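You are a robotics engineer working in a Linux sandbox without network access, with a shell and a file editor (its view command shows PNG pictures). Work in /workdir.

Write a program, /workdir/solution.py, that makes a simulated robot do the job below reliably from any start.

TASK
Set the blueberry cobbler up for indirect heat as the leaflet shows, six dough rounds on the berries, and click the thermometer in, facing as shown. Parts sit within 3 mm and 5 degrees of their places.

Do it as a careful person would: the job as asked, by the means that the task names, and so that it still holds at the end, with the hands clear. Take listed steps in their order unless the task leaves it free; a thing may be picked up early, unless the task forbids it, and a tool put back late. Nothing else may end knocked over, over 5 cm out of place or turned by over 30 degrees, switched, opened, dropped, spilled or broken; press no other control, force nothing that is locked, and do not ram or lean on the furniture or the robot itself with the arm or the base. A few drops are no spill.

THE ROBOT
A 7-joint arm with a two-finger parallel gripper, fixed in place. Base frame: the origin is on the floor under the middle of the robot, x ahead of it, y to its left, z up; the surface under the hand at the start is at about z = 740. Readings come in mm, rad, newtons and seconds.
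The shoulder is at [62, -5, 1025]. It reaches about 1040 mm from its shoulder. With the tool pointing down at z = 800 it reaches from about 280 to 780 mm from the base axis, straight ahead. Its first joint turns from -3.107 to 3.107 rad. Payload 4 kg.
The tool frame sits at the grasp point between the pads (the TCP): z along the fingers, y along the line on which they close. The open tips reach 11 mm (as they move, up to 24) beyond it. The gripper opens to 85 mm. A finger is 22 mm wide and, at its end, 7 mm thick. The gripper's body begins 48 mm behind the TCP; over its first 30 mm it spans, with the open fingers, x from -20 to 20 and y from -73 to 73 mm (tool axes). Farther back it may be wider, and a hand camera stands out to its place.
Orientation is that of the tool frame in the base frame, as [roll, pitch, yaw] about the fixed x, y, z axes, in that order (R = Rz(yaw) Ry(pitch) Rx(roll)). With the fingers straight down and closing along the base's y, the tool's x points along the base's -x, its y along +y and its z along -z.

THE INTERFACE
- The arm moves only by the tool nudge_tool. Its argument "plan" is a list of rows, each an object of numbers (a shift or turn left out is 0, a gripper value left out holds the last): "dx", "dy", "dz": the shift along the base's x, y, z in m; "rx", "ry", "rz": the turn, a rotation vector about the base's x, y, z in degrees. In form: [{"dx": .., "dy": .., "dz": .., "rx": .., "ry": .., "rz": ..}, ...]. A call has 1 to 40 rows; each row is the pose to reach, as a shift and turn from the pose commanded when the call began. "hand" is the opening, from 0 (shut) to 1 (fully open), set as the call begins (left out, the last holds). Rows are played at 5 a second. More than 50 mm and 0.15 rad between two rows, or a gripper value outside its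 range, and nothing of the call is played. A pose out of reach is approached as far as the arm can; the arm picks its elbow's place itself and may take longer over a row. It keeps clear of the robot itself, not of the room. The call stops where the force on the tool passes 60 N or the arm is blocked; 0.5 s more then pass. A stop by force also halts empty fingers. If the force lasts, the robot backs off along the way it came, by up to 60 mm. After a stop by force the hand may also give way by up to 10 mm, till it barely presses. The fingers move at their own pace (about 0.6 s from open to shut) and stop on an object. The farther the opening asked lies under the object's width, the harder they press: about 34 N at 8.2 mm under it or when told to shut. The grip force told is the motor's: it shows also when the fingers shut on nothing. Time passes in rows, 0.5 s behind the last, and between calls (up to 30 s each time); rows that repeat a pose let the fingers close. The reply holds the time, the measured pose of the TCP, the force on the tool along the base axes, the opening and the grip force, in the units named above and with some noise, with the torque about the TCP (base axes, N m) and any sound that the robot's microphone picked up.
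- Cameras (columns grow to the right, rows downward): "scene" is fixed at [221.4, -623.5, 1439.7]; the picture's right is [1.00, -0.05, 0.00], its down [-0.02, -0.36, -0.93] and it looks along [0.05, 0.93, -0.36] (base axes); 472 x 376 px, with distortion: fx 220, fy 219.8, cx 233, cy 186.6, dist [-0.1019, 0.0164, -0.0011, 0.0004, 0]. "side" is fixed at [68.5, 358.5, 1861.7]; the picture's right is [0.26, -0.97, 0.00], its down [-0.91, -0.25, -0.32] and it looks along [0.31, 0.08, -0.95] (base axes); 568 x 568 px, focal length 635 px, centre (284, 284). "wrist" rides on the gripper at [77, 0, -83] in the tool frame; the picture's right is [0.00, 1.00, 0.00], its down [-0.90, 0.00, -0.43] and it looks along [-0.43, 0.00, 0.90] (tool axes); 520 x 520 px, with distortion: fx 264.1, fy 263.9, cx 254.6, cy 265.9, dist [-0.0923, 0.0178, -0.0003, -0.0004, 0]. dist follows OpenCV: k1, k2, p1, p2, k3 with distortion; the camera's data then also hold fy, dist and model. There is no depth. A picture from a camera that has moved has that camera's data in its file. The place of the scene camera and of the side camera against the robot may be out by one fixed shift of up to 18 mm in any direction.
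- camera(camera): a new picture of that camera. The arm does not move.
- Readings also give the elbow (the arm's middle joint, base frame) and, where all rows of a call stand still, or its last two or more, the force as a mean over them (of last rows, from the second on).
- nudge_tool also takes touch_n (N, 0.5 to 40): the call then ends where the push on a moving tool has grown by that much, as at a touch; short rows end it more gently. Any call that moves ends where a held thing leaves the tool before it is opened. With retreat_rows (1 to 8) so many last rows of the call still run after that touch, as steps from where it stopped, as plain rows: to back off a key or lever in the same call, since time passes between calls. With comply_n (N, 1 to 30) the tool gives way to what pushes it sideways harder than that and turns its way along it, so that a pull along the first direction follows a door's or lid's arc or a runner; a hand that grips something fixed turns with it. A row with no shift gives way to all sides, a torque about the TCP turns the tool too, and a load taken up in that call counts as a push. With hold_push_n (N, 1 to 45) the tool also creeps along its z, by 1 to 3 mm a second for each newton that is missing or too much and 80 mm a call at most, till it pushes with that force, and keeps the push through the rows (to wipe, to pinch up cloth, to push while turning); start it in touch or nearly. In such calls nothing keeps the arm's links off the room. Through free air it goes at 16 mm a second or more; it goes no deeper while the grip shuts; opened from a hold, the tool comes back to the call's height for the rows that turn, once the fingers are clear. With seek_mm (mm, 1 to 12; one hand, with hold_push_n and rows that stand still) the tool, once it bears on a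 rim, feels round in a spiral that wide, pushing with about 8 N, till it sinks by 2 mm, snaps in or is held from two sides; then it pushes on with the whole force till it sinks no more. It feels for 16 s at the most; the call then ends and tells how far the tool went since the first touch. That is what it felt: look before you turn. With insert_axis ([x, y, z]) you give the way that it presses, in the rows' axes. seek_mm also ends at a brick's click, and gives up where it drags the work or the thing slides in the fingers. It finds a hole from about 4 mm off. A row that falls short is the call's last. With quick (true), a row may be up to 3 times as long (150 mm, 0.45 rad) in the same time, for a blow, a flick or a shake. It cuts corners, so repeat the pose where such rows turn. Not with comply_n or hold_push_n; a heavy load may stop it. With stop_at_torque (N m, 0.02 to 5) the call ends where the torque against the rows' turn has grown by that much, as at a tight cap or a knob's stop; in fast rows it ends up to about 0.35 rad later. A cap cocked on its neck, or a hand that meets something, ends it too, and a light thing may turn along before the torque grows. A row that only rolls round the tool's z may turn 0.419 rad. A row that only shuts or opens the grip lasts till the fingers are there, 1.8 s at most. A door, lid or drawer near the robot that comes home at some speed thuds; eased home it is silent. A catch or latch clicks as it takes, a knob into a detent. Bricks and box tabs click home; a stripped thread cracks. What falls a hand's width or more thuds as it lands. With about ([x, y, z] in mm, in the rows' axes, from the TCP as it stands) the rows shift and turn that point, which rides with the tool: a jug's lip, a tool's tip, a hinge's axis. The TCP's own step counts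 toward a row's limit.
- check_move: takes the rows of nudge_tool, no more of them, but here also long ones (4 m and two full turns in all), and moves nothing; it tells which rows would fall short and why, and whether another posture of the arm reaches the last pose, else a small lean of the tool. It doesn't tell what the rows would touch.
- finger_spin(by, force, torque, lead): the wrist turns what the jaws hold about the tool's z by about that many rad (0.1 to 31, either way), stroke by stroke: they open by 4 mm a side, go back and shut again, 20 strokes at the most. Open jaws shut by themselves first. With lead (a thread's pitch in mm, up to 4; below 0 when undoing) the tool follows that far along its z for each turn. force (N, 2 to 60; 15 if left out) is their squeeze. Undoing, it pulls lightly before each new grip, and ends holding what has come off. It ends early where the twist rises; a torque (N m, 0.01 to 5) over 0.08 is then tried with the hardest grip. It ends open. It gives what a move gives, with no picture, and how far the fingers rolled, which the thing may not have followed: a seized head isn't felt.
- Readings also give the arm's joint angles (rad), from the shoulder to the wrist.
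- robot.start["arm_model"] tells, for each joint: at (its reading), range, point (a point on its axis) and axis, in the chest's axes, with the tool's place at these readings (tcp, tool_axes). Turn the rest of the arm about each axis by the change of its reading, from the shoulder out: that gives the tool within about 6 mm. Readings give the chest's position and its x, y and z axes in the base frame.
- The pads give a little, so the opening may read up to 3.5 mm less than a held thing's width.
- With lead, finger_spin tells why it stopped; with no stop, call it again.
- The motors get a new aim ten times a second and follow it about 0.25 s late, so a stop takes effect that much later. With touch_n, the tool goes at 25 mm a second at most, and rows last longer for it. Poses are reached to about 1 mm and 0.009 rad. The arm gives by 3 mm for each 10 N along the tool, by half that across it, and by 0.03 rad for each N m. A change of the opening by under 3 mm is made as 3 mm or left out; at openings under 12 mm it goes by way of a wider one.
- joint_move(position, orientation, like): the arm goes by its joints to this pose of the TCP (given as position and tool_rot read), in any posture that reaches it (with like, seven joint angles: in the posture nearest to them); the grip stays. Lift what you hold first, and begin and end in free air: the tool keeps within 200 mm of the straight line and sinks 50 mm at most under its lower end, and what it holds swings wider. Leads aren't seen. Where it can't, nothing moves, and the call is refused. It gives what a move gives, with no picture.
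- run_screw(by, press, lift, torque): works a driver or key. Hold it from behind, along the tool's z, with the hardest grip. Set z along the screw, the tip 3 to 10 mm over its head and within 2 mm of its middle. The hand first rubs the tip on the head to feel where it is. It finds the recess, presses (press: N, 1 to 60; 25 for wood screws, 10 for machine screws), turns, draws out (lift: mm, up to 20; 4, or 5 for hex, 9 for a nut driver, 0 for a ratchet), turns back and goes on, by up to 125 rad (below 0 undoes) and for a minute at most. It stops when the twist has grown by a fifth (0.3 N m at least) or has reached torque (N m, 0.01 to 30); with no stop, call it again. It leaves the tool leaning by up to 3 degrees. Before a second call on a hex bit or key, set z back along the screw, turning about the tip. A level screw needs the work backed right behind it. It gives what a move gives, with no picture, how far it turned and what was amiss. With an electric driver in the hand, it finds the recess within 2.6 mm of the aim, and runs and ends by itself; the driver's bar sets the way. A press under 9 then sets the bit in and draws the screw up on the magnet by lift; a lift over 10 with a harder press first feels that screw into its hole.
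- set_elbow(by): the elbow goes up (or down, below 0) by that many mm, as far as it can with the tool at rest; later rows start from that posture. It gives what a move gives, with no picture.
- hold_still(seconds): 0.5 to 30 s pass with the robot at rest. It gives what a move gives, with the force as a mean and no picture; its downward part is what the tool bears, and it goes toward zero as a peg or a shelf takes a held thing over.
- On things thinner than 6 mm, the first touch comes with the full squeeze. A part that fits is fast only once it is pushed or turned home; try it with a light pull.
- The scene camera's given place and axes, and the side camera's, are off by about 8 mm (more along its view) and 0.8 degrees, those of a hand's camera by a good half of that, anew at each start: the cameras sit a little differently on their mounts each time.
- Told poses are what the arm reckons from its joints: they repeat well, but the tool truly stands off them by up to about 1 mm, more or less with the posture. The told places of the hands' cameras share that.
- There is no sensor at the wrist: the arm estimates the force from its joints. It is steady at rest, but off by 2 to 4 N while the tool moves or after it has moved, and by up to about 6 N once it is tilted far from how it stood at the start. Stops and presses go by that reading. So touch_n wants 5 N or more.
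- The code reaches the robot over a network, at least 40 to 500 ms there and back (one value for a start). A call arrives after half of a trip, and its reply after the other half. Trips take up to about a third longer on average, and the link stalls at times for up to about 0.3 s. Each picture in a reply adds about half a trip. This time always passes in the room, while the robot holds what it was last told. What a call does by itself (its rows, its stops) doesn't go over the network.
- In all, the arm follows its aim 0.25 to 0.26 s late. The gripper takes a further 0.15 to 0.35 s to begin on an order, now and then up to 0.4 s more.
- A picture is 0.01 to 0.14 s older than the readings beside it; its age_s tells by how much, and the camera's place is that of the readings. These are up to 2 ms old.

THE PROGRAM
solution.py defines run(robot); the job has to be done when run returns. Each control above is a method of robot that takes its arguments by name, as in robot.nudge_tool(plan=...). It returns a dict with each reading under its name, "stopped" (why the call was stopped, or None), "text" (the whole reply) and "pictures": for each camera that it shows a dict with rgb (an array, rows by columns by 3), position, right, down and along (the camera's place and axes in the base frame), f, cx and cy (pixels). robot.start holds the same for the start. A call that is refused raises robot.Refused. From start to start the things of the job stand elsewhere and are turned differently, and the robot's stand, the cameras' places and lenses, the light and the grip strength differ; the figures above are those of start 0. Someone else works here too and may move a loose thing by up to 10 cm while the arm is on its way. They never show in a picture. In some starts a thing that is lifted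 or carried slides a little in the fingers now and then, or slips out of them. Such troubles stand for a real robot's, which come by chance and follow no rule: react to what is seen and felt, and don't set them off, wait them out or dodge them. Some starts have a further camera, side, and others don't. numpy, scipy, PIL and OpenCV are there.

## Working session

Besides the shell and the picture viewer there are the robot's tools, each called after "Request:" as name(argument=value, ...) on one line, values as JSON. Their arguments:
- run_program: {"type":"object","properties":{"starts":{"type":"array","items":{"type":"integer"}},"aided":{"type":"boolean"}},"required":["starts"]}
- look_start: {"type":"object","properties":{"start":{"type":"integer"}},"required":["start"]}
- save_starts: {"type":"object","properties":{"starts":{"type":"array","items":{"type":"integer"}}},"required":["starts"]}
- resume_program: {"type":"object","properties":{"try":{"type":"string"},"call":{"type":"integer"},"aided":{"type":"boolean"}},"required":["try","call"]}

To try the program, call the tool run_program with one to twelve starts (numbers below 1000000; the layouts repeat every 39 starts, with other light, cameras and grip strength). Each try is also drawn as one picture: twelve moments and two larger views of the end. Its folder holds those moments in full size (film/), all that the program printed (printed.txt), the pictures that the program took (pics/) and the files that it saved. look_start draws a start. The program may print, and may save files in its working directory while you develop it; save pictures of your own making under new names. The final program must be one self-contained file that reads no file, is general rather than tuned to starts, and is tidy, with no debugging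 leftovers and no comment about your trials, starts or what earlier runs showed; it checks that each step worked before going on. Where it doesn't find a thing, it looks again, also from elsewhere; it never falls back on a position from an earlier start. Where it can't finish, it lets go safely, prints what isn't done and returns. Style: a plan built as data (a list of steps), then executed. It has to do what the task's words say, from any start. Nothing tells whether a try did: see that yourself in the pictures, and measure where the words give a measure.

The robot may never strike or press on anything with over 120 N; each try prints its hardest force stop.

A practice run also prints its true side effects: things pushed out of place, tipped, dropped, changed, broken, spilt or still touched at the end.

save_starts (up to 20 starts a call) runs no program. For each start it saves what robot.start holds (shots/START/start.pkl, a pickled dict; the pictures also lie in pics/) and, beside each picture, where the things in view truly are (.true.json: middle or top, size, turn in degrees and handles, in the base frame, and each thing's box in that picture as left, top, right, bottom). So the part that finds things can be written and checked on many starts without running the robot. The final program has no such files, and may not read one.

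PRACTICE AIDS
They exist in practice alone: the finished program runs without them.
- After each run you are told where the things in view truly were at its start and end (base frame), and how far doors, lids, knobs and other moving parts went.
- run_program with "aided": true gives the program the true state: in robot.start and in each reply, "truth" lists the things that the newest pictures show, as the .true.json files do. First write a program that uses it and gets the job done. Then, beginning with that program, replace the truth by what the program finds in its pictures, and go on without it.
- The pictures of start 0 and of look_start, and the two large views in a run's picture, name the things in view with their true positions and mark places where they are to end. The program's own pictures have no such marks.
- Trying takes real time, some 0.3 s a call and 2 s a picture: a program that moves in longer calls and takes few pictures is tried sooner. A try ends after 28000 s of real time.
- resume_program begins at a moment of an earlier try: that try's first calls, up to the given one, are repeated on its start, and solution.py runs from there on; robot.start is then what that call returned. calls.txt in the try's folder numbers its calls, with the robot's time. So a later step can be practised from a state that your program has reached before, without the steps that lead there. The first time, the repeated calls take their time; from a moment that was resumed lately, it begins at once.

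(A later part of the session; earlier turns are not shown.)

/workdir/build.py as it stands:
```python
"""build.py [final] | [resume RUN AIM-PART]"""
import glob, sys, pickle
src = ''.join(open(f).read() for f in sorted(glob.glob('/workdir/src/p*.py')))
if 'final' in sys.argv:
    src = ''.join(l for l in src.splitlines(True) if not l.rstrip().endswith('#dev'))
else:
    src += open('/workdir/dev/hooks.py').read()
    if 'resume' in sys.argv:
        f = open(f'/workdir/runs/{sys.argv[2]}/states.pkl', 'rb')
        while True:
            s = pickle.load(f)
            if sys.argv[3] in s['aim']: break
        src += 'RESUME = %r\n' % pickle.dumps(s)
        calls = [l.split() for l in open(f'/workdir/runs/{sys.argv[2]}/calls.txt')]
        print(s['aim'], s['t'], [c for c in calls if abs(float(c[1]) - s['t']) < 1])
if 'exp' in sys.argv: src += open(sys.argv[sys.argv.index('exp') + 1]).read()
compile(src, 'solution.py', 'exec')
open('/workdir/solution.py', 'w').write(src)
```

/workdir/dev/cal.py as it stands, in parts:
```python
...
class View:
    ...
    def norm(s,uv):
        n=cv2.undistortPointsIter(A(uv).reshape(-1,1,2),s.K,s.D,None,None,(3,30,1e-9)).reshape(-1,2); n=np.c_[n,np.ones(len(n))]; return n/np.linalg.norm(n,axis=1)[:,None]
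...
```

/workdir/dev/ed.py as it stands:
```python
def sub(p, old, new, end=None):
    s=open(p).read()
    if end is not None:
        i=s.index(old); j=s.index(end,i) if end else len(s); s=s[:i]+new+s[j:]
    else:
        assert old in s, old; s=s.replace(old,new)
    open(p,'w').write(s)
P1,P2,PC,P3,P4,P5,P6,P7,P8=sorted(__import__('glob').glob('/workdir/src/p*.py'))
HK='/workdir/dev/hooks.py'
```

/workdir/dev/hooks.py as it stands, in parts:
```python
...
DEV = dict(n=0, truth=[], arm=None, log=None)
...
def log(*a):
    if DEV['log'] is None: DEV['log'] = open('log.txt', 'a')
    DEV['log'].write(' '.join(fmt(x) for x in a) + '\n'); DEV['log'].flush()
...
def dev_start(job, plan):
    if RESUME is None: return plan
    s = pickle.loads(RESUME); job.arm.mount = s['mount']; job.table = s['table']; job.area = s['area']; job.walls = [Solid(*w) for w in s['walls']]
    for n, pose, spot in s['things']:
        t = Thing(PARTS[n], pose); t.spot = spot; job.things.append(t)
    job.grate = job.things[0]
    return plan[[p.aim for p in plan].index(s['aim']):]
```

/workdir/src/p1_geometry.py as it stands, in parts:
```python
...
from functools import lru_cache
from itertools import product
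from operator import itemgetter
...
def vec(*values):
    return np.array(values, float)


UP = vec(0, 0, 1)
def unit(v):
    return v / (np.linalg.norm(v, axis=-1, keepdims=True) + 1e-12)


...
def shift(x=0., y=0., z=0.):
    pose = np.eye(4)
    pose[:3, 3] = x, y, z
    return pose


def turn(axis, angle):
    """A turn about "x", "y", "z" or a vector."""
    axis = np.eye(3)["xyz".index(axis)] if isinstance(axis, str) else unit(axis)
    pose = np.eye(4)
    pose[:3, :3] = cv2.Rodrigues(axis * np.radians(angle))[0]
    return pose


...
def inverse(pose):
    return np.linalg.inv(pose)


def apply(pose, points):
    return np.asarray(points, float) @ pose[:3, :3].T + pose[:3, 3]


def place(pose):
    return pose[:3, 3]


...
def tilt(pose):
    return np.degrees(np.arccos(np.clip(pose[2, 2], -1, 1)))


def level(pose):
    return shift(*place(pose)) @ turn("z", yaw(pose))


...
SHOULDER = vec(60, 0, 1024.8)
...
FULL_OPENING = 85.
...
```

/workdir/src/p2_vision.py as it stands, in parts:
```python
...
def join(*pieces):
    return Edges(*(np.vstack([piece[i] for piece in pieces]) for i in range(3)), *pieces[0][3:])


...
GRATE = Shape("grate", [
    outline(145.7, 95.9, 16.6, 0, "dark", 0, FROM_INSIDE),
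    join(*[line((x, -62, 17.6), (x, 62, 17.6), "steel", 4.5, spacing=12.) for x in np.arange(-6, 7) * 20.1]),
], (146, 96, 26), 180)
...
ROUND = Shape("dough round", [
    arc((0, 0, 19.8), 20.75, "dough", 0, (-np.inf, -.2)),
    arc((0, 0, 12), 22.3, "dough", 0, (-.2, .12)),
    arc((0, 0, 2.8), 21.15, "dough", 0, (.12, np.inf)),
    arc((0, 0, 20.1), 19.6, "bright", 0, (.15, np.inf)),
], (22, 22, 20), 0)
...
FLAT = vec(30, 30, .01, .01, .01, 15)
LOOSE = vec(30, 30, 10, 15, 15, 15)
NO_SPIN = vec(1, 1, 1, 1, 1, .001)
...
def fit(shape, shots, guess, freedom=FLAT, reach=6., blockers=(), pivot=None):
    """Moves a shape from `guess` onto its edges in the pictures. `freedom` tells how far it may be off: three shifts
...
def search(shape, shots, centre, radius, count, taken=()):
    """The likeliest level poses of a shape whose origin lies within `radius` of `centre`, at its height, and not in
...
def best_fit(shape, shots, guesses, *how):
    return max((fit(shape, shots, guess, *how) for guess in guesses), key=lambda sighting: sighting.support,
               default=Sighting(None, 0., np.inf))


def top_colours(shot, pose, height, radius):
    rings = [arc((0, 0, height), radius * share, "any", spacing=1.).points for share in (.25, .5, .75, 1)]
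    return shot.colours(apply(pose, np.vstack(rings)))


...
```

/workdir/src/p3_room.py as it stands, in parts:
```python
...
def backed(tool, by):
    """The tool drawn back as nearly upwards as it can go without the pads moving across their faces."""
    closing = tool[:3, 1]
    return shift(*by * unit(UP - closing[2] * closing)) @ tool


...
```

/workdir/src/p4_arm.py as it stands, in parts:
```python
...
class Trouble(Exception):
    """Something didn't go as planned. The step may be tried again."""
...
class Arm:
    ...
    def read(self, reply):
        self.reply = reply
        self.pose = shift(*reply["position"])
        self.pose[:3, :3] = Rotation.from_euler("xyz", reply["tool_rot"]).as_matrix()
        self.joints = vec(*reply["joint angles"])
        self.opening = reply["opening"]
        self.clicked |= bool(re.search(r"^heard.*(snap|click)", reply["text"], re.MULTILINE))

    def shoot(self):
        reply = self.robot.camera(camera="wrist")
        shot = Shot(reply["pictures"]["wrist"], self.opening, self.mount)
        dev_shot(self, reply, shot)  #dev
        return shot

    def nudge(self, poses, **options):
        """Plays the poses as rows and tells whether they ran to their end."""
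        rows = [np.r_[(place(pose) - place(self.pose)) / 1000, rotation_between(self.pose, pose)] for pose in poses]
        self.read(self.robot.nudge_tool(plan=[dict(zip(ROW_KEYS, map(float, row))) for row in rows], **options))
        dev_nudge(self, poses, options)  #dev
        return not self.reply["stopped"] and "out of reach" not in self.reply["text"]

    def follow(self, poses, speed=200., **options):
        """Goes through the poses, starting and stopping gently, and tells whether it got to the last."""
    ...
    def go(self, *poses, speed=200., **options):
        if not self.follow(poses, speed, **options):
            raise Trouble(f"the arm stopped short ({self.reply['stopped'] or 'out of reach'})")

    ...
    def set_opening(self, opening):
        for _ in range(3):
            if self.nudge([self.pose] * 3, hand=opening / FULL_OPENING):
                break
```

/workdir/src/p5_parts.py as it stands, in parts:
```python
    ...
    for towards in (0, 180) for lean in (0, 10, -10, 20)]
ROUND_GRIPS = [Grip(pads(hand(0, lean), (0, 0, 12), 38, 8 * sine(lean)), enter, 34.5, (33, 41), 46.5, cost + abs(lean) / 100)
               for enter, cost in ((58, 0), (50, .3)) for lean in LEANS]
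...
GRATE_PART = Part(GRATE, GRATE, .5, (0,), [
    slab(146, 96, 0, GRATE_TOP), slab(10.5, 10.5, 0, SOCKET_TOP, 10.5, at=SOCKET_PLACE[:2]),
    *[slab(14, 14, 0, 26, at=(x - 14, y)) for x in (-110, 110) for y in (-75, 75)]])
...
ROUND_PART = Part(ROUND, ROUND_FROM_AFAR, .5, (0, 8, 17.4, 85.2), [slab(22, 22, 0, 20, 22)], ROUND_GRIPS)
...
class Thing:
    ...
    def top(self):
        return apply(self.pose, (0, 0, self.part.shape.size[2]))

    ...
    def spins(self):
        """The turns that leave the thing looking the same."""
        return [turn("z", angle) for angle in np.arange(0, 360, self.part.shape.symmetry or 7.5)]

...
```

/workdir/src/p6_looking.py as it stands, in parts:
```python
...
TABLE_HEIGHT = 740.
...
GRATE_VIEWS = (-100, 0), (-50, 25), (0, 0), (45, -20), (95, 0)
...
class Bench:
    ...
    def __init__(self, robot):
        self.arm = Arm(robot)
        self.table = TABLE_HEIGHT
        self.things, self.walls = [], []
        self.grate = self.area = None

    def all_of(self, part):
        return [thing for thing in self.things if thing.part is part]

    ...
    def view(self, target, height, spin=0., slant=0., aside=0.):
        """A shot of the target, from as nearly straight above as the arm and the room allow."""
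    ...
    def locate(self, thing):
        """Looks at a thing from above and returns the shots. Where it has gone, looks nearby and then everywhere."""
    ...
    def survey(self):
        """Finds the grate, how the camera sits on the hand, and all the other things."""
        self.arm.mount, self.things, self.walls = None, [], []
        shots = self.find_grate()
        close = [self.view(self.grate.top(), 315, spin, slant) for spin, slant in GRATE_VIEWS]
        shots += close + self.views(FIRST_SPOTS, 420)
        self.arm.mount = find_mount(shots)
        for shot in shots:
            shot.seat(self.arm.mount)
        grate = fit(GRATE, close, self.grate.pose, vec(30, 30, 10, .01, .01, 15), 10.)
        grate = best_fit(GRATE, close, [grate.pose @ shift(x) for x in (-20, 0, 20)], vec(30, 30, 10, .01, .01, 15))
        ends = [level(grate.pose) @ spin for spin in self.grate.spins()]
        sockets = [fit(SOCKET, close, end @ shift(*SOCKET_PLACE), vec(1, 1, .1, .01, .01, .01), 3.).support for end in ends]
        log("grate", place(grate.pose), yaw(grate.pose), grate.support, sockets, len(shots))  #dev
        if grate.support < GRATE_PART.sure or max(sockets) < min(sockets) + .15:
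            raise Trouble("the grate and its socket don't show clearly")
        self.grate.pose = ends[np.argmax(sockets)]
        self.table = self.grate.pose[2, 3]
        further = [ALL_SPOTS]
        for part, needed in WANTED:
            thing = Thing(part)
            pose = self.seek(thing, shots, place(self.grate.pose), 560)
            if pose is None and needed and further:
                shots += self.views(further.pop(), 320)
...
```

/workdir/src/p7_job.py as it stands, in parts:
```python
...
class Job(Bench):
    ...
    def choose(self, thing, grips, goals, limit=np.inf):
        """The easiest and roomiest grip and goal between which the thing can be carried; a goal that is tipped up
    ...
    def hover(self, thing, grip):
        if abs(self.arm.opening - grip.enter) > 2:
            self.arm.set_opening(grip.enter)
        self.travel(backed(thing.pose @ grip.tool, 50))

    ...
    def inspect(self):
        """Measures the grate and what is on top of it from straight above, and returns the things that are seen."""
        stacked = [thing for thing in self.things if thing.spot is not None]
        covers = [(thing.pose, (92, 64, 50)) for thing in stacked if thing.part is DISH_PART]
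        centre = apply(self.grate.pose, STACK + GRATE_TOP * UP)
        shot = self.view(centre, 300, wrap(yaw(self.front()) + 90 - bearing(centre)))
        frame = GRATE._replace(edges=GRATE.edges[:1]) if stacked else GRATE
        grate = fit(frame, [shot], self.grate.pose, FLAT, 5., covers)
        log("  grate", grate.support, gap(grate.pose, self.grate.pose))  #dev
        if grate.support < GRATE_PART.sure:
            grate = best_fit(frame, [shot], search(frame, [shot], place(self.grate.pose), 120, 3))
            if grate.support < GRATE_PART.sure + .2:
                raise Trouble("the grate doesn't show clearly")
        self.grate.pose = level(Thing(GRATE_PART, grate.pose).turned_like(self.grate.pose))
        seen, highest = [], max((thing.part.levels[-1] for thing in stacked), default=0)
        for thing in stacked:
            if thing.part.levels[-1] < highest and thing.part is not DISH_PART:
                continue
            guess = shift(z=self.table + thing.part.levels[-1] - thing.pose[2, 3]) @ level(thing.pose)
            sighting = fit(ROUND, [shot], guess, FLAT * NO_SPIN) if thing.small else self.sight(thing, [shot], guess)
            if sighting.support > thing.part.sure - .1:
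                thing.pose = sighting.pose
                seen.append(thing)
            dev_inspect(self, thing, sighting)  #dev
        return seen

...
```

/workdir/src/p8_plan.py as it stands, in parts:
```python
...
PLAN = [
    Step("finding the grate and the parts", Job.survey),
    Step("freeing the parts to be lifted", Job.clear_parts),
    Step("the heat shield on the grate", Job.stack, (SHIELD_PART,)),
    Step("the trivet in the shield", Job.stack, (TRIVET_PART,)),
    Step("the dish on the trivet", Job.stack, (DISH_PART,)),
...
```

View /workdir/dev/v2.png

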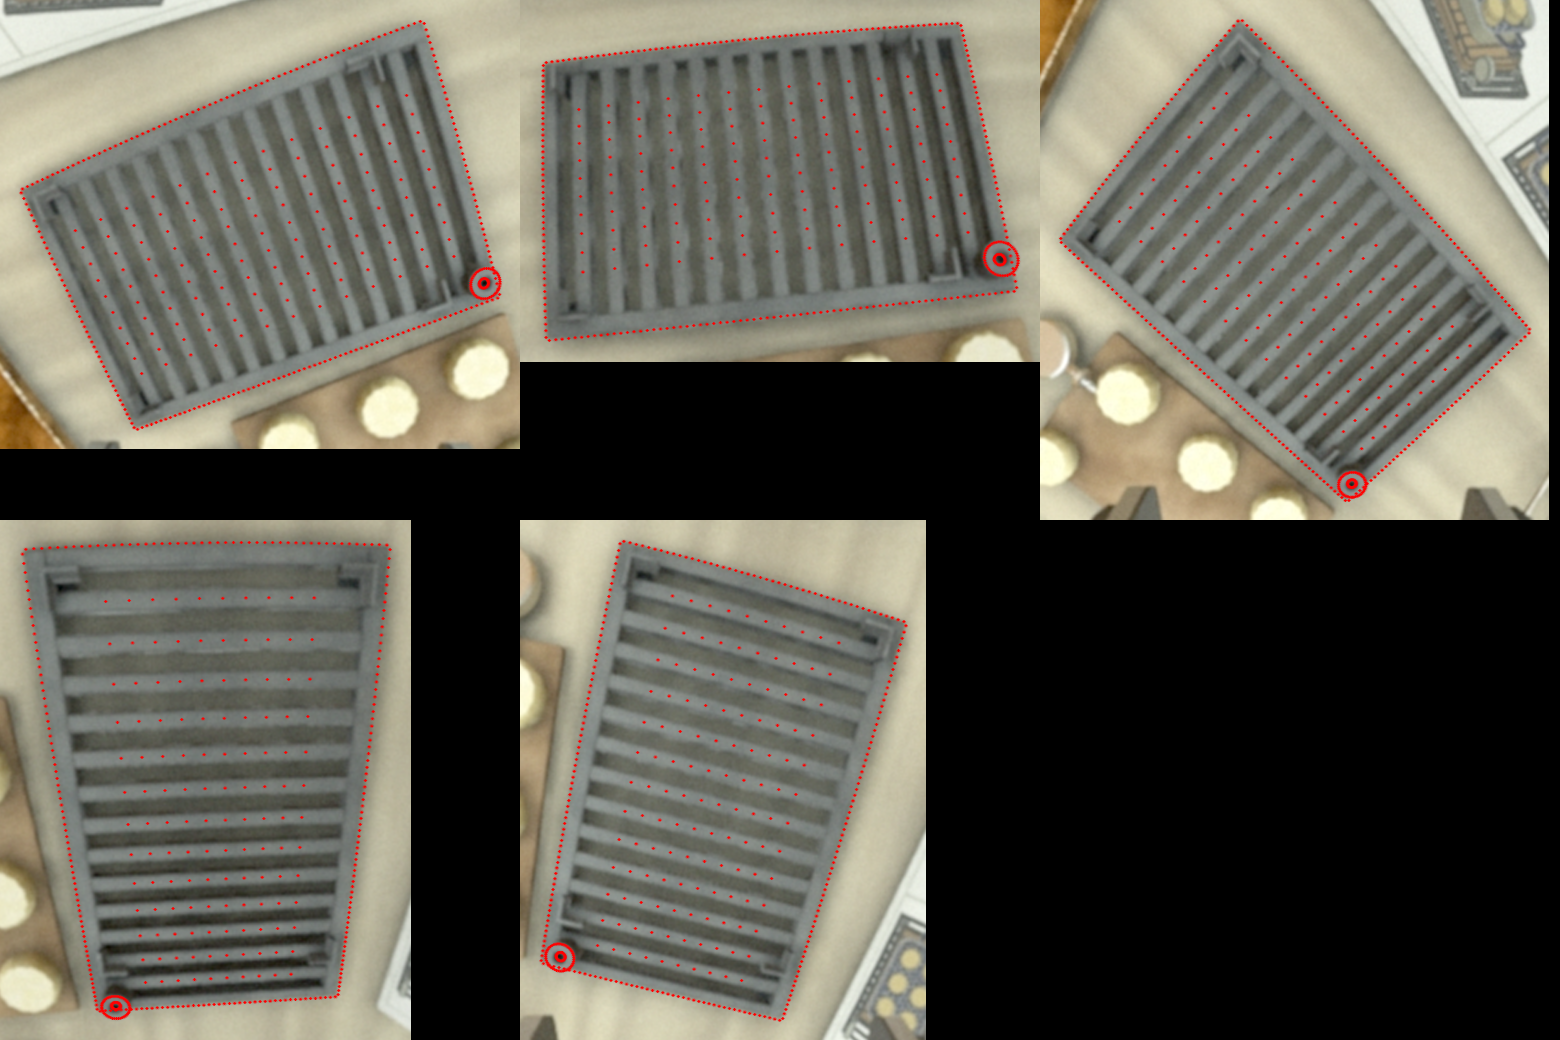

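```bash
cd /workdir; cat > /tmp/e.py <<'EOF'
exec(open('/workdir/dev/ed.py').read())
sub(P2,'''def top_colours(''','''def fit_grate(shape, shots, centre, radius, freedom):
    """Finds the grate near `centre`. A fit may catch on the next bar or the frame's inner edge, so it tries those."""
    best = best_fit(shape, shots, search(shape, shots, centre, radius, 4), freedom)
    while best.pose is not None:
        guesses = [best.pose @ shift(x, y) for x, y in product((-20, 0, 20), (-10, 0, 10)) if x or y]
        other = best_fit(shape, shots, guesses, freedom)
        if other.support < best.support + .02:
            break
        best = other
    return best


def top_colours(''')
sub(P6,'''        grate = fit(GRATE, close, self.grate.pose, vec(30''','''        grate = fit_grate(GRATE, close, vec(*place(self.grate.pose)[:2], TABLE_HEIGHT), 60, UPRIGHT_ONLY)
        if grate.support < GRATE_PART.sure + .15:
            raise Trouble("the grate doesn't show clearly")
''',end='        ends = [level(grate.pose)')
sub(P6,'''        if grate.support < GRATE_PART.sure or max(sockets) < min(sockets) + .15:
            raise Trouble("the grate and its socket don't show clearly")''','''        if max(sockets) < min(sockets) + .25:
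            raise Trouble("the grate's socket doesn't show clearly")''')
sub(P2,'''LOOSE = vec(''','''LEVEL = vec(30, 30, 10, .01, .01, 15)
LOOSE = vec(''')
sub(P6,'UPRIGHT_ONLY','LEVEL')
sub(P6,'''        close = [self.view(self.grate.top(), 315, spin, slant) for spin, slant in GRATE_VIEWS]''','''        close = [self.view(self.grate.top(), 315, spin + askew, slant) for spin, slant in GRATE_VIEWS]''')
sub(P6,'''        self.arm.mount, self.things, self.walls = None, [], []
''','''        self.arm.mount, self.things, self.walls = None, [], []
        askew = next(self.askews)
''')
sub(P6,'''        self.grate = self.area = None
''','''        self.grate = self.area = None
        self.askews = cycle((0, 20, -20))
''')
sub(P1,'from itertools import product','from itertools import cycle, product')
sub(P7,'''best_fit(frame, [shot], search(frame, [shot], place(self.grate.pose), 120, 3))''','''fit_grate(frame, [shot], place(self.grate.pose), 120, FLAT)''')
EOF
python3 /tmp/e.py
sed -n '/front middle/,$p' runs/031_start13/log.txt | grep -v "seek\|way\|grate" | cut -c1-170 | head -90; cat dev/e4.py
```

```text
== the front middle dough round t 190.60
  #32 top dough round [ 542.4 -172.6  744.8] tilt 9.3 err [-0.4 -1.2 -1.4] yaw 0.0 truetilt 18
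  grip dough round lean 0 (0.00 0.15)
  near 0.70 (2.41 2.01)
  #33 near dough round [ 541.6 -174.7  746.4] tilt 19.6 err [-0.4 -1.3 -0.2] yaw 0.0 truetilt 18
  grip dough round lean 0 (0.00 0.19)
    nudge 212.10 stopped in row 3: the held thing left the tool; th ()  (0.95 0.21) (1.80 0.20 -0.70) 33.90 10.50
    nudge 213.30 stopped in row 3: the held thing left the tool; th ()  (0.41 0.06) (1.40 0.10 -1.00) 35.50 1.80
  shut 35.50 1.70 (1.40 0.10 -1.20) [0.3 0.7 0.3]
  lowered [ 0.  0. -0.] [-0.8  0.   0.1] 3.30 35.20 2.30
  #34 down 0.72 -2.11 err [ 1.   1.5 -0. ] yaw 0.0 truetilt 1
  lowered [0. 0. 0.] [ 0.   0.  -0.7] 1.10 35.50 1.70
  #35 down 0.64 0.03 err [-1.  -0.5 -0. ] yaw 0.0 truetilt 0
  #36 sits dough round (0 -28) 0.45 miss 1.53 [0.5 0. ] err [-0.5  0.6 -0. ] yaw 0.0 truetilt 0
== the front left dough round t 237.10
  #38 top dough round [ 377.2 -268.5  739.8] tilt 0.0 err [-0.8 -0.5 -0.2] yaw 0.0 truetilt 0
  grip dough round lean 35 (0.35 0.76)
  near 0.74 (2.68 0.06)
  #39 near dough round [ 377.3 -268.6  739.8] tilt 0.0 err [-0.7 -0.6 -0.2] yaw 0.0 truetilt 0
  shut 36.00 6.30 (1.40 -1.90 1.00) [-0.1 -0.5  0.7]
  lowered [0. 0. 0.] [ 0.6  0.6 -0. ] 2.10 36.50 6.60
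  #40 down 0.65 -0.24 err [-1.2 -1.8 -0. ] yaw 0.0 truetilt 0
  #41 sits dough round (0 -28) 0.48 miss 3.38 [2.7 0.5] err [ 1.3  0.9 -0. ] yaw 0.0 truetilt 0
  #41 sits dough round (-56 -28) 0.90 miss 1.82 [0.8 0.6] err [-0.6  0.4 -0. ] yaw 0.0 truetilt 0
== the front right dough round t 287.80
  #43 top dough round [ 625.4 -276.5  747.8] tilt 0.0 err [-0.6 -0.5 -0.2] yaw 0.0 truetilt 0
  grip dough round lean 0 (0.00 0.77)
  near 0.83 (1.53 0.60)
  #44 near dough round [ 625.5 -276.6  747.8] tilt 0.0 err [-0.5 -0.6 -0.2] yaw 0.0 truetilt 0
  shut 30.70 17.30 (0.70 -1.10 2.60) [ 0.8 -0.2  2.2]
  lost 30.70 17.30
!! Trouble with the front right dough round: the dough round isn't in the fingers.
  #46 top dough round [ 623.8 -280.4  747.5] tilt 12.6 err [-1.  -1.6 -0.7] yaw 0.0 truetilt 0
  grip dough round lean 0 (0.00 0.84)
  near 0.50 (3.01 1.72)
  #47 near dough round [ 623.8 -280.7  748.3] tilt 12.9 err [-1.  -1.8  0. ] yaw 0.0 truetilt 0
  shut 32.80 24.90 (-0.10 0.50 2.70) [ 1.  -0.1  1.4]
  lost 32.80 24.90
!! Trouble with the front right dough round: the dough round isn't in the fingers.
!! Trouble with the front right dough round: the dough round isn't to be found.
!! Trouble with the front right dough round: the dough round isn't to be found.
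!! Trouble with the front right dough round: the dough round isn't to be found.
!! Trouble with the front right dough round: the dough round isn't to be found.
!! Not done: the front right dough round; the back middle dough round; the back left dough round; the back right dough round; the thermometer clicked in, facing the front


def run(robot):
    job = Job(robot); dev_start(job, PLAN); arm = job.arm
    rounds = sorted(job.all_of(ROUND_PART), key=lambda t: -t.pose[1, 3])
    rd = lambda: '%.1f/%.1f%s' % (arm.opening, arm.reply['gripper_force'], '!' * bool(arm.reply['stopped']))
    for i, thing in enumerate(rounds):
        job.locate(thing)
        grip, goal = job.choose(thing, ROUND_GRIPS[:6], [thing.pose @ s for s in thing.spins()])
        job.hover(thing, grip)
        tool = thing.pose @ grip.tool
        arm.go(backed(tool, 32)); arm.follow([tool], 40)
        out = []; b = (41.5, 34)[i % 2]
        for k in range(14):
            t = arm.reply['time_s']
            arm.nudge([arm.pose] * 2, hand=b / FULL_OPENING)
            s = rd() + '(%.1f)' % (arm.reply['time_s'] - t)
            arm.nudge([shift(z=z) @ tool for z in (3, 12, 25, 30, 30, 25, 12)]); s += '>' + rd()
            arm.nudge([shift(z=z) @ tool for z in (4, 0, 0)]); s += '>' + rd()
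            out.append(s)
            arm.nudge([arm.pose], hand=58 / FULL_OPENING)
        log('EXP', i, place(thing.pose), b, *out)
        arm.set_opening(58)
        arm.go(backed(tool, 50))
        shot = arm.shoot(); log('EXP support', DEV['n'], fit(ROUND, [shot], thing.pose, FLAT * NO_SPIN).support)
```

```bash
cd /workdir; sed -n '/front middle/,$p' runs/031_start9/log.txt | grep -v "seek\|way\|grate" | cut -c1-170 | head -50; for s in 5 9 11 12 13; do head -3 runs/031_start$s/calls.txt | tail -1; grep -m2 "shut" runs/031_start$s/log.txt; done
```

```text
== the front middle dough round t 210.60
  #32 top dough round [420.1 238.  739.7] tilt 0.0 err [ 0.1 -0.  -0.3] yaw 0.0 truetilt 0
  grip dough round lean 0 (0.00 0.10)
  near 0.79 (0.71 0.67)
  #33 near dough round [420.1 238.1 739.7] tilt 0.0 err [ 0.1  0.1 -0.3] yaw 0.0 truetilt 0
  shut 34.40 31.20 (-0.70 -1.40 3.00) [0.5 0.  0.8]
    nudge 230.00 stopped in row 3: the held thing left the tool; th ()  (22.60 0.13) (0.50 -1.40 -1.20) 36.00 0.10
  lost 36.00 0.10
!! Trouble with the front middle dough round: the dough round isn't in the fingers.
  #35 top dough round [418.4 240.5 733.8] tilt 14.1 err [-1.2  0.5 -6.5] yaw 0.0 truetilt 0
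  grip dough round lean 0 (0.00 0.30)
  near 0.35 (2.40 1.27)
  #36 near dough round [417.9 240.6 734.9] tilt 14.6 err [-1.6  0.6 -5.4] yaw 0.0 truetilt 0
    nudge 252.60 stopped in row 3: the held thing left the tool; th ()  (0.30 0.06) (-0.50 -1.40 1.60) 36.00 3.20
    nudge 253.90 stopped in row 3: the held thing left the tool; th ()  (0.63 0.00) (-0.80 -1.70 1.00) 35.20 1.90
  shut 34.80 1.50 (-0.90 -1.80 0.80) [ 0.4 -0.3  0.1]
  lowered [0. 0. 0.] [-0.1  0.4 -0.8] 0.40 34.80 1.40
  #37 down 0.32 0.12 err [ 1.1 -0.4 -5.1] yaw 0.0 truetilt 15
  #38 sits dish (0 0) 0.86 miss 1.55 [-0.1 -0.2] err [ 0.2 -0.6 -0.1] yaw -0.1 truetilt 0
  #38 sits dough round (0 -28) 0.29 miss 0.60 [-0.6 -0.1] err [ 3.1 -0.8 -0.1] yaw 0.0 truetilt 0
!! Trouble with the front middle dough round: the dough round isn't to be found.
!! Trouble with the front middle dough round: the dough round isn't to be found.
!! Trouble with the front middle dough round: the dough round isn't to be found.
!! Trouble with the front middle dough round: the dough round isn't to be found.
!! Trouble with the front middle dough round: the dough round isn't to be found.
!! Not done: the front middle dough round; the front left dough round; the front right dough round; the back middle dough round; the back left dough round; the back right
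3 14.2 s joint_move
  shut 2.80 30.50 (1.10 0.90 0.70) [0.2 0.2 0.5]
  shut 47.90 34.70 (0.90 -1.30 1.90) [-0.3  0.1  0.4]
3 11.0 s joint_move
  shut 2.80 33.60 (-0.30 -2.40 0.90) [-0.1  0.1 -0.9]
  shut 48.00 37.50 (-1.70 -1.50 0.30) [-0.4  0.1 -0. ]
3 13.0 s joint_move
  shut 2.90 31.30 (2.60 -1.10 -1.50) [ 0.4 -0.3  1.1]
  shut 48.00 35.90 (0.80 1.70 4.60) [0.4 0.  0.1]
3 14.1 s joint_move
  shut 2.90 34.80 (-0.90 1.50 3.70) [-0.   0.7 -0.2]
  shut 48.10 38.70 (-1.90 1.10 3.20) [-0.   0.3  0.3]
3 11.3 s joint_move
  shut 2.90 28.70 (0.40 0.60 1.60) [ 0.4 -0.4  0.1]
  shut 48.00 32.50 (1.70 0.70 3.50) [-0.6  0.5 -0. ]
```

```bash
cd /workdir; for r in 023 024 025 026; do echo == $r; grep "EXP" runs/${r}_start35/log.txt | cut -c1-700; done | head -c 14000
```

```text
== 023
EXP round [324.7 837.1 739.5]
EXP 46: 45.9/0.0 45.9/0.1 45.9/0.1 43: 43.2/0.7 43.2/0.2 43.5/0.5 40: 39.9/2.0 40.5/1.6 40.5/1.8
EXP 46: 45.9/0.2 45.9/0.1 45.9/0.0 43: 43.2/0.4 43.2/1.1 43.2/0.5 40: 40.8/1.6 40.8/1.6 40.8/1.2
EXP 46: 46.5/0.0 46.5/0.1 46.5/0.0 43: 43.5/0.7 43.5/0.4 43.5/1.1 40: 40.5/1.2 40.5/2.0 40.5/2.1 37: 38.1/4.4 38.1/4.2 38.1/4.1 34: 36.0/7.9 36.0/7.6 36.0/7.7 31: 33.9/9.5 33.6/9.3 33.6/9.5
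EXP support 0.50
EXP round [288.4 591.6 739.5]
EXP 41: 41.1/1.4 41.1/1.2 41.1/1.3
EXP 40: 40.8/1.6 40.8/1.4 40.8/1.7
EXP 39: 39.6/2.7 39.6/2.4 39.6/2.9
EXP 38: 39.3/2.7 38.4/1.1 38.4/2.6
EXP 37: 38.1/2.8 38.4/2.4 38.4/2.7
EXP 36: 37.2/3.5 37.2/3.8 37.2/3.6
EXP 35: 36.3/4.4 36.9/4.5 36.9/4.6
EXP support 0.57
EXP round [330.1 413.5 747.5]
EXP 45: 45.3/0.0 45.3/0.1 45.3/0.1 41: 41.7/0.7 41.7/0.7 41.7/0.8
EXP 45: 45.6/0.1 45.6/0.1 45.6/0.0 40: 34.5/15.9 39.9/1.0 39.9/1.0
EXP 45: 44.7/0.0 44.7/0.0 44.7/0.0 39: 39.6/1.5 39.6/1.7 39.6/1.7
EXP 45: 45.6/0.1 45.6/0.1 45.6/0.2 38: 38.7/2.0 38.7/2.3 38.7/1.9
EXP 45: 44.4/0.1 44.4/0.0 44.4/0.0 37: 37.5/3.2 37.5/3.4 37.5/2.9
EXP 45: 45.6/0.0 45.6/0.0 45.6/0.1 36: 37.5/3.5 37.5/3.6 37.5/3.4
EXP 45: 45.3/0.0 45.3/0.1 45.3/0.1 35: 36.9/4.6 36.9/4.1 36.9/4.2
EXP support 0.88
EXP round [242.3 364.2 747.5]
EXP 47: 47.7/0.1 47.7/0.1 47.7/0.1 44: 44.4/0.0 44.4/0.0 44.4/0.1 41: 39.9/1.7 39.9/1.8 39.9/2.0 38: 39.3/1.4! 38.7/1.8 38.7/1.9 35: 36.0/4.4 36.0/4.2 36.0/4.2 32: 34.5/7.8 34.5/7.6 34.5/7.1
EXP support 0.69
EXP round [317.3 345.8 747.5]
EXP 38.5: 42.9/0.4! 39.3/1.6 39.3/1.5
EXP 38.5: 38.7/1.2 38.7/1.8 38.7/1.0
EXP 38.5: 39.3/1.2 39.3/1.4 39.3/1.4
EXP 38.5: 38.7/1.7 38.7/1.6 38.7/1.5
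EXP 38.5: 39.3/1.4 39.3/1.4 39.3/1.6
EXP support 0.85
EXP round [274.1 239.2 739.5]
EXP 44.5: 44.7/0.0 44.7/0.0 44.7/0.1 41.5: 34.8/11.8 42.9/0.0 42.0/0.1 38.5: 38.7/2.6 38.7/2.6 38.7/2.9
EXP 44.5: 44.7/0.1 44.7/0.0 44.7/0.1 41.5: 42.0/0.2 42.0/1.3 42.0/0.6 38.5: 38.7/2.9 38.7/2.1 38.7/2.7
EXP 44.5: 44.7/0.0 44.7/0.0 44.7/0.1 41.5: 42.0/0.9 42.0/0.4 42.0/0.7 38.5: 38.7/2.1 38.7/2.1 38.7/2.3
EXP 44.5: 44.7/0.1 44.7/0.1 44.7/0.1 41.5: 42.0/1.3 42.0/0.7 42.0/1.0 38.5: 38.7/2.3 38.7/2.7 38.7/2.3
EXP 44.5: 44.7/0.0 44.7/0.1 44.7/0.1 41.5: 42.0/1.2 42.0/0.4 42.0/0.6 38.5: 38.7/2.6 38.7/3.0 38.7/3.0
EXP support 0.61
== 024
EXP 85 40 1 40.5/0.0(1.5) 40.5/0.1(1.4) 40.5/0.0(1.6) 40.5/0.2(1.2) 40.8/0.0(1.6) 40.5/0.0(1.5) 39.6/0.1(1.4) 40.5/0.1(1.4) 40.5/0.1(1.2) 40.5/0.0(1.4) 39.6/0.0(1.5) 39.6/0.1(1.4) 40.5/0.2(1.4) 40.5/0.0(1.6) 40.5/0.0(1.4) 40.5/0.1(1.5) 40.5/0.0(1.4) 40.5/0.1(1.4) 39.6/0.0(1.4) 40.5/0.1(1.4)
EXP 46 41 1 41.1/0.0(1.3) 41.1/0.1(1.2) 41.1/0.1(1.1) 41.1/0.1(1.2) 41.1/0.1(1.0) 41.1/0.0(1.2) 41.1/0.1(1.2) 41.1/0.1(1.3) 41.1/0.1(1.2) 41.1/0.1(1.2) 41.1/0.0(1.1) 41.1/0.0(1.2) 41.1/0.0(1.3) 41.1/0.1(1.2) 41.1/0.0(1.0) 41.1/0.0(1.2) 41.1/0.0(1.2) 41.1/0.0(1.1) 41.1/0.1(1.0) 41.1/0.0(1.4)
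EXP 46 41 0 41.1/0.0(1.2) 41.1/0.0(1.2) 41.1/0.1(1.3) 41.1/0.0(1.0) 41.1/0.0(1.0) 41.1/0.1(1.2) 41.1/0.0(1.2) 41.1/0.0(1.3) 41.1/0.0(1.2) 41.1/0.1(1.1) 41.1/0.1(1.2) 41.1/0.0(1.2) 41.1/0.1(1.2) 41.1/0.1(1.2) 41.1/0.0(1.0) 41.1/0.0(1.4) 41.1/0.0(1.2) 41.1/0.1(1.0) 41.1/0.1(1.2) 41.1/0.1(1.1)
EXP 58 38.50 1 39.3/2.9(1.2) 39.6/2.2(2.2) 39.3/2.8(1.2) 39.3/3.1(1.3) 39.6/2.5(2.2) 39.3/3.3(1.2) 39.3/3.0(1.2) 39.6/2.7(2.4) 39.3/3.1(1.3) 39.6/3.1(2.2)! 39.3/2.6(1.2) 39.6/1.9(2.1) 39.3/2.7(1.2) 39.3/1.7(1.8) 39.6/2.0(1.0) 39.3/2.8(1.2) 42.0/0.1(2.0)! 33.6/17.0(2.3) 38.7/1.3(1.4) 39.3/1.5(1.2) 38.1/2.5(1.6) 38.7/0.8(2.1) 38.7/1.5(1.2) 48.3/0.1(1.8)! 39.3/1.0(1.3)
EXP support 4 [288.7 591.8 739.5] 0.44
EXP 58 38.50 0 39.6/2.2(2.1) 39.3/3.0(1.2) 39.3/3.2(2.2) 38.7/2.2(1.2) 39.6/2.2(1.2) 39.3/2.3(1.2) 39.6/2.8(1.9) 39.3/2.9(1.2) 38.4/0.0(2.8)! 38.7/0.9(1.2) 38.7/1.8(2.1)! 32.4/11.1(2.0) 37.2/5.8(1.4) 48.9/0.1(1.9)! 38.7/1.5(1.2) 38.7/1.2(1.2) 38.7/1.3(1.9) 39.3/1.0(1.3) 37.5/8.4(1.0) 38.7/1.4(1.2) 39.3/0.7(1.2) 36.0/25.2(1.2) 38.7/0.6(1.3) 41.7/0.2(2.1)! 38.7/1.2(1.6)
EXP support 8 [330.  413.5 747.5] 0.66
EXP 46 40 0 41.1/0.5(2.0)! 40.5/1.5(1.2) 40.8/0.5(1.2) 39.3/2.6(1.2) 40.5/1.0(1.0) 40.5/0.6(1.2) 39.3/2.1(1.2) 40.5/1.0(1.2) 40.5/0.9(1.0) 39.3/3.1(1.1) 40.5/0.5(1.2) 50.1/0.0(2.0)! 39.9/1.1(1.2) 40.5/1.2(1.3) 38.7/6.6(1.2) 40.5/0.8(1.3) 38.7/3.2(1.2) 39.9/0.7(1.2) 40.5/1.5(1.2) 42.0/2.0(1.9)! 39.9/1.0(1.0) 40.5/1.1(1.0) 50.1/0.0(1.8)! 40.5/1.0(1.0) 40.5/1.3(1.2)
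EXP support 12 [242.1 364.3 747.5] 0.76
EXP 58 40.50 0 40.8/1.2(1.0) 39.6/13.3(1.2) 39.3/2.5(1.2) 40.5/0.7(1.2) 40.8/0.9(1.3) 41.1/0.7(1.2) 39.3/1.7(1.4) 40.5/1.4(1.0) 40.8/1.5(1.2) 41.1/0.8(1.2) 40.5/1.0(1.2) 40.8/1.0(1.2) 41.1/0.8(1.0) 39.3/1.5(1.4) 40.5/1.3(1.3) 40.8/1.0(1.2) 36.0/17.5(1.3) 39.3/1.1(1.4) 40.5/1.1(1.4) 40.8/1.0(1.2) 39.3/2.1(1.2) 39.3/3.0(1.2) 39.3/1.6(1.4) 40.5/1.2(1.2) 40.8/1.5(1.3)
EXP support 16 [317.2 345.7 747.5] 0.83
== 025
EXP 0 0 37 38.4/3.6(1.4)>3.8 38.1/3.2(1.3)>2.4 37.5/3.5(1.2)>3.4 38.4/2.4(2.1)!>2.8 38.4/6.5(2.2)>4.5 38.4/2.1(2.3)>2.7
EXP 0 0 35.50 37.2/5.6(1.9)>5.5 37.2/3.2(1.4)>3.7 37.2/4.1(1.2)>3.9 37.2/3.9(1.2)>3.5 37.2/3.7(1.2)>4.0 37.2/3.0(1.2)>3.4
EXP 0 0 34 36.3/7.2(2.0)>6.8 36.0/5.4(1.9)>5.4 36.0/5.4(2.5)>5.3 36.0/5.5(1.3)>5.2 36.0/5.7(1.2)>5.1 36.0/5.4(1.2)>5.7
EXP 0 0 41 40.5/10.1(1.2)>0.8 41.7/0.1(1.2)>0.7 41.7/0.6(1.2)>0.0 41.7/1.4(1.2)>0.2 41.7/0.4(1.3)>0.1 41.7/0.5(1.4)>0.3
EXP support 3 [324.7 837.1 739.5] 0.54
EXP 1 6 37 38.7/4.0(1.2)>31.4 38.1/2.1(1.2)>2.1 37.2/0.0(2.2)>2.0 32.4/0.0(2.5)!>1.2 37.5/1.4(1.2)>0.8 37.5/1.9(1.2)>1.5
EXP 1 6 35.50 36.3/3.1(1.2)>3.2 36.3/3.2(1.2)>2.5 36.3/2.4(1.4)>2.2 36.0/2.4(1.2)>2.5 36.0/2.4(1.2)>2.6 36.3/3.4(1.6)>2.8
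EXP 1 6 34 35.7/3.8(1.2)>3.7 35.7/3.6(1.3)>3.8 35.7/3.0(1.2)>3.7 35.1/4.1(1.3)>3.3 35.1/3.3(1.2)>3.3 35.1/3.0(1.4)>4.0
EXP 1 6 41 41.1/0.0(1.3)>0.0 41.1/0.1(1.2)>0.2 41.1/0.0(1.2)>0.1 40.8/0.1(1.2)>0.1 40.8/0.1(1.3)>0.1 40.8/0.1(1.4)>0.0
EXP support 6 [288.5 591.4 739.5] 0.37
EXP 2 0 37 38.1/3.6(1.2)>2.9 38.4/3.8(1.2)>3.6 38.1/3.0(2.1)>3.4 43.2/2.6(2.4)!>2.7 37.5/3.0(1.4)>2.7 40.8/13.2(2.3)!>3.3
EXP 2 0 35.50 37.2/4.1(1.2)>4.4 36.0/10.3(1.6)>5.3 36.9/4.2(1.2)>3.5 37.2/3.8(1.4)>4.1 36.9/4.0(1.2)>4.1 37.2/4.0(1.5)>4.2
EXP 2 0 34 36.0/6.1(1.2)>6.4 35.7/5.2(1.4)>6.5 35.7/6.1(1.2)>5.9 35.7/6.0(1.2)>5.9 35.7/5.9(1.2)>6.4 35.7/5.4(1.4)>6.0
EXP 2 0 41 41.1/1.1(1.4)>0.8 39.6/1.6(1.5)>1.3 39.6/1.6(1.4)>1.4 42.0/1.4(1.2)>1.2 39.9/2.6(1.2)>2.1 42.0/1.9(1.0)>1.1
EXP support 9 [329.9 413.4 747.5] 0.86
EXP 3 6 37 38.1/3.5(1.3)>4.4 38.1/2.9(1.4)>3.8 38.1/3.1(1.4)>4.0 39.9/0.0(2.7)!>1.8 35.1/25.8(1.2)>1.9 37.2/1.8(2.0)>1.5
EXP 3 6 35.50 37.2/4.1(1.6)>4.2 37.2/4.2(1.2)>4.0 35.7/0.1(2.4)!>3.9 36.3/3.1(1.4)>2.8 36.3/2.2(1.3)>1.9 36.3/2.4(2.0)!>2.3
EXP 3 6 34 36.0/5.9(1.2)>5.9 36.0/5.6(1.2)>6.2 35.7/5.9(1.2)>6.4 35.7/3.6(1.3)>3.5 35.7/2.9(1.2)>3.4 35.1/3.4(1.2)>3.0
EXP 3 6 41 41.1/1.0(1.2)>1.4 41.1/1.1(1.2)>1.1 39.6/1.3(1.3)>1.4 41.7/0.0(1.2)>0.1 41.1/0.0(1.2)>0.2 41.1/0.0(1.2)>0.1
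EXP support 12 [242.1 364.2 747.5] 0.55
EXP 4 0 37 38.4/3.4(1.2)>3.9 38.4/2.8(1.2)>3.1 37.5/2.0(1.2)>1.4 37.5/1.7(1.2)>1.3 38.4/3.6(3.1)!>2.9 37.5/1.4(1.2)>1.6
EXP 4 0 35.50 36.9/4.0(1.2)>5.3 36.9/4.6(1.9)>2.8 36.3/2.9(1.2)>2.8 36.3/2.4(1.4)>2.7 36.9/2.5(1.2)>2.7 35.7/11.9(1.2)>1.9
EXP 4 0 34 36.3/6.2(1.5)>5.6 35.1/3.5(1.3)>3.5 35.1/3.5(1.2)>3.9 35.7/4.0(1.2)>3.8 35.1/3.5(1.5)>4.0 35.1/1.9(1.2)>2.2
EXP 4 0 41 41.7/1.1(1.2)>1.3 40.8/0.0(1.4)>0.1 41.1/0.0(1.3)>0.0 41.1/0.1(1.2)>0.2 41.1/0.1(1.2)>0.1 41.7/0.0(1.3)>0.2
EXP support 15 [317.3 345.4 747.5] 0.52
EXP 5 6 37 38.7/12.1(2.2)!>3.5 38.1/2.9(1.4)>3.0 38.1/2.9(1.3)>3.2 37.5/3.0(1.2)>2.8 37.5/3.2(1.3)>3.1 37.5/1.2(1.8)>2.9
EXP 5 6 35.50 37.2/4.1(1.2)>4.4 37.5/4.3(1.2)>11.1 36.9/4.0(1.2)>4.2 36.9/3.7(1.3)>4.4 36.9/3.7(1.4)>4.6 37.2/4.1(1.2)>3.9
EXP 5 6 34 36.0/6.1(1.4)>6.6 36.0/5.6(1.4)>5.9 35.7/5.7(1.4)>5.9 35.7/5.8(1.2)>5.5 35.7/5.7(1.4)>6.8 35.7/5.8(1.3)>5.7
EXP 5 6 41 41.1/0.8(1.2)>1.1 42.0/1.0(1.4)>1.3 42.0/1.1(1.3)>1.2 41.7/0.7(1.2)>1.0 41.7/0.4(1.2)>1.3 42.0/0.7(1.2)>0.9
EXP support 18 [274.  239.2 739.5] 0.63
== 026
EXP 0 [324.7 837.1 739.5] 41.50 41.7/1.2(1.4)>41.7/1.4>41.7/2.0 42.0/0.9(1.5)>42.0/0.7>42.0/1.1 42.9/2.6!(2.0)>42.0/0.4>42.0/1.2 43.2/0.1!(2.1)>43.2/0.1>43.2/0.0 42.3/0.3(1.5)>42.3/0.8>42.3/0.3 41.7/0.4(1.4)>41.7/0.3>41.7/0.4 41.7/0.5(1.4)>41.7/0.4>41.7/0.7 42.0/0.9(1.4)>42.0/0.7>42.0/0.6 42.0/0.5(1.4)>42.0/0.4>42.0/0.4 42.0/1.0(1.2)>42.0/0.9>42.0/0.4 42.3/0.7(1.5)>42.3/0.1>42.3/0.5 41.7/0.4(1.4)>41.7/0.6>41.7/0.9 41.7/0.4(1.4)>41.7/0.9>41.7/0.5 42.0/0.6(1.2)>42.0/0.3>42.0/1.3
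EXP support 3 0.71
EXP 1 [288.5 591.5 739.5] 34 36.3/6.9(1.4)>36.3/7.2>36.3/7.0 36.0/7.1(1.4)>36.0/6.9>36.0/7.1 36.0/7.5(1.5)>36.0/7.2>36.0/7.2 36.0/7.1(1.4)>36.0/6.7>36.0/7.4 36.3/5.7(1.6)>36.3/6.2>36.3/6.0 36.3/6.2(1.4)>36.3/5.5>36.3/5.9 36.0/6.5(1.4)>36.0/6.6>36.0/7.2 36.0/6.6(1.4)>35.7/6.8>36.0/7.1 36.3/5.6(1.5)>36.3/5.8>36.3/6.0 36.0/6.1(1.4)>36.0/6.1>36.0/6.1 36.0/6.5(1.4)>36.0/6.9>36.0/6.6 36.3/5.3(1.4)>36.3/5.7>36.3/5.1 36.0/6.1(1.6)>36.0/5.7>36.0/6.1 36.0/6.1(1.5)>36.0/6.4>36.0/6.6
EXP support 6 0.72
EXP 2 [329.9 413.4 747.5] 41.50 42.0/0.7(1.4)>42.0/0.9>42.0/0.0 42.9/0.1(1.9)>42.9/0.1!>42.0/1.5 39.9/1.5(1.7)>39.9/1.7>39.9/1.5 40.5/1.6(1.4)>40.5/1.0>40.5/1.7 41.7/0.8(1.4)>41.7/1.7>41.7/1.2 42.0/1.0(1.4)>42.0/1.2>42.0/1.2 42.0/2.6!(1.7)>41.7/1.0>41.7/1.2 42.0/1.1(1.4)>42.0/1.1>42.0/1.1 39.9/1.7(1.7)>39.9/1.5>39.9/1.7 42.3/1.0(1.4)>42.3/0.9>42.3/0.7 41.7/1.4(1.6)>41.7/1.3>41.7/0.7 42.0/1.1(1.4)>42.0/0.8>42.0/1.2 41.7/0.3!(2.2)>41.7/0.8>41.7/1.4 42.0/0.2(1.5)>42.0/1.1>42.0/0.4
EXP support 9 0.83
EXP 3 [242.4 364.2 747.5] 34 36.0/6.8(1.4)>36.0/6.7>36.0/6.8 36.0/6.9(1.4)>36.0/6.4>36.0/7.0 36.3/6.3(1.4)>36.3/5.1>36.3/5.6 36.0/6.3(1.7)>36.0/5.9>36.0/6.1 36.0/6.6(1.4)>36.0/6.6>36.0/7.1 36.3/6.1(1.6)>36.3/5.4>36.3/6.1 36.0/6.2(1.4)>36.0/6.3>36.0/6.0 36.0/6.3(1.6)>36.0/6.9>36.0/6.8 36.3/5.4(1.4)>36.3/5.8>36.3/6.0 36.0/6.3(1.6)>36.0/5.9>36.3/6.7 36.0/6.4(1.6)>36.0/6.7>36.0/7.0 36.3/5.5(1.4)>34.5/0.0!>34.8/3.3 33.9/1.0(1.5)>33.6/0.0!>34.5/2.0 33.9/0.3(1.6)>33.9/0.1>35.7/4.1
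EXP support 12 0.76
EXP 4 [317.5 345.7 747.5] 41.50 41.7/0.6(1.5)>41.7/1.2>41.7/0.9 41.7/0.9(1.4)>41.7/0.2>42.0/1.2 42.0/0.9(1.4)>42.0/0.9>42.0/1.2 40.5/1.6(1.6)>40.5/1.7>40.5/1.7 41.7/1.0(1.5)>41.7/1.4>41.7/1.4 42.0/0.9(1.5)>42.0/1.1>41.7/1.0 42.0/0.7(1.4)>42.0/0.9>42.3/1.0 39.9/2.4(1.4)>39.9/1.1>40.5/1.8 41.7/1.0(1.4)>41.7/1.1>41.7/1.1 42.0/1.4(1.5)>42.0/1.7>42.0/0.9 42.3/0.1!(1.9)>41.7/0.1>42.0/1.2 39.9/1.8(1.6)>39.9/1.1>39.9/1.3 39.9/2.0(1.4)>39.9/2.2>39.9/1.5 39.9/1.9(1.6)>39.9/1.2>39.9/1.1
EXP support 15 0.85
EXP 5 [274.1 239.4 739.5] 34 36.3/7.4(1.4)>36.3/6.8>36.3/6.9 36.3/6.9(1.5)>36.3/6.5>36.3/7.2 36.0/7.4(1.6)>36.0/7.4>36.3/7.4 36.0/6.9(1.4)>36.0/7.0>36.3/8.0 36.3/5.7(1.5)>36.3/5.6>36.9/5.9 36.0/5.9(1.7)>36.0/6.1>36.3/6.6 36.0/6.0(1.6)>36.0/5.6>36.0/6.8 36.0/6.6(1.4)>36.0/6.1>36.0/7.0 36.3/5.1(1.4)>36.3/6.2>36.3/6.0 36.0/6.0(1.4)>36.0/6.7>36.3/6.8 36.0/6.4(1.5)>36.0/6.7>36.0/5.6 35.7/7.1(1.6)>35.7/6.1>36.0/6.4 36.3/6.0(1.6)>36.3/5.3>36.3/6.1 36.0/6.2(1.4)>36.0/6.2>36.0/5.9
EXP support 18 0.79
```

```bash
cd /workdir; cat > dev/e5.py <<'EOF'


def run(robot):
    job = Job(robot); dev_start(job, PLAN); arm = job.arm
    rounds = sorted(job.all_of(ROUND_PART), key=lambda t: -t.pose[1, 3])
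    rd = lambda: '%.1f/%.1f%s' % (arm.opening, arm.reply['gripper_force'], '!' * bool(arm.reply['stopped']))
    for i, thing in enumerate(rounds):
        b = ASKS[i % len(ASKS)]; out = []; fresh = False
        for k in range(10):
            if not fresh:
                try:
                    job.locate(thing)
                    grip, goal = job.choose(thing, ROUND_GRIPS[:6], [thing.pose @ s for s in thing.spins()])
                except Trouble as t:
                    out.append(str(t)); break
                job.hover(thing, grip)
                tool = thing.pose @ grip.tool
                arm.go(backed(tool, 32)); arm.follow([tool], 40); fresh = True
            t = arm.reply['time_s']
            arm.nudge([arm.pose] * 3, hand=b / FULL_OPENING)
            s = rd() + '(%.1f)' % (arm.reply['time_s'] - t)
            if arm.reply['stopped']: arm.nudge([arm.pose] * 3); s += '+' + rd()
            arm.follow([shift(z=40) @ tool], 60); s += '>' + rd()
            inward = unit((SHOULDER - place(tool)) * (1, 1, 0))
            arm.follow([shift(*UP * 90 + 60 * inward) @ tool, shift(z=40) @ tool]); s += '>' + rd()
            arm.follow([shift(z=40) @ tool], 60)
            shot = arm.shoot(); want = arm.pose @ inverse(grip.tool)
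            tr = min((t for t in DEV['truth'] if 'round' in t['name']), key=lambda t: np.linalg.norm(apply(want, (0, 0, 10)) - t['centre']), default=None)
            err = apply(inverse(want), tr['centre']) - (0, 0, 10) if tr else vec(99, 99, 99)
            seen = fit(ROUND, [shot], want, vec(3, .5, 3, 1, 8, .001), 10.)
            s += ' #%d %.2f %s t%s' % (DEV['n'], seen.support, err.round(0), tr and tr['tilt'])
            with open('holds.pkl', 'ab') as f: pickle.dump(dict(n=DEV['n'], kind='hold', name=thing.name, expected=want), f)
            if np.linalg.norm(err) > 5: fresh = False; s += ' LOST'
            else: arm.follow([tool], 60); arm.follow([tool], 60)
            out.append(s)
            arm.set_opening(58)
        log('EXP', i, place(thing.pose), b, 'lean', round(tilt(grip.tool @ turn("x", 180))), '\n  EXP ' + '\n  EXP '.join(out))
        arm.go(backed(arm.pose, 50))
        shot = arm.shoot(); log('EXP support', DEV['n'], fit(ROUND, [shot], thing.pose, FLAT * NO_SPIN).support)
ASKS = 41.5, 42.3
EOF
sed -i 's/pads(hand(0, lean), (0, 0, 12), 38, 8 \* sine(lean))/pads(hand(0, lean), (0, 0, 12), 42, 8 * sine(lean))/' src/p5_parts.py
python3 build.py resume 031_start13 "front middle" exp dev/e5.py
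```

```text
the front middle dough round 190.6 [['94', '190.6', 's', 'joint_move'], ['95', '190.8', 's', 'camera']]
```

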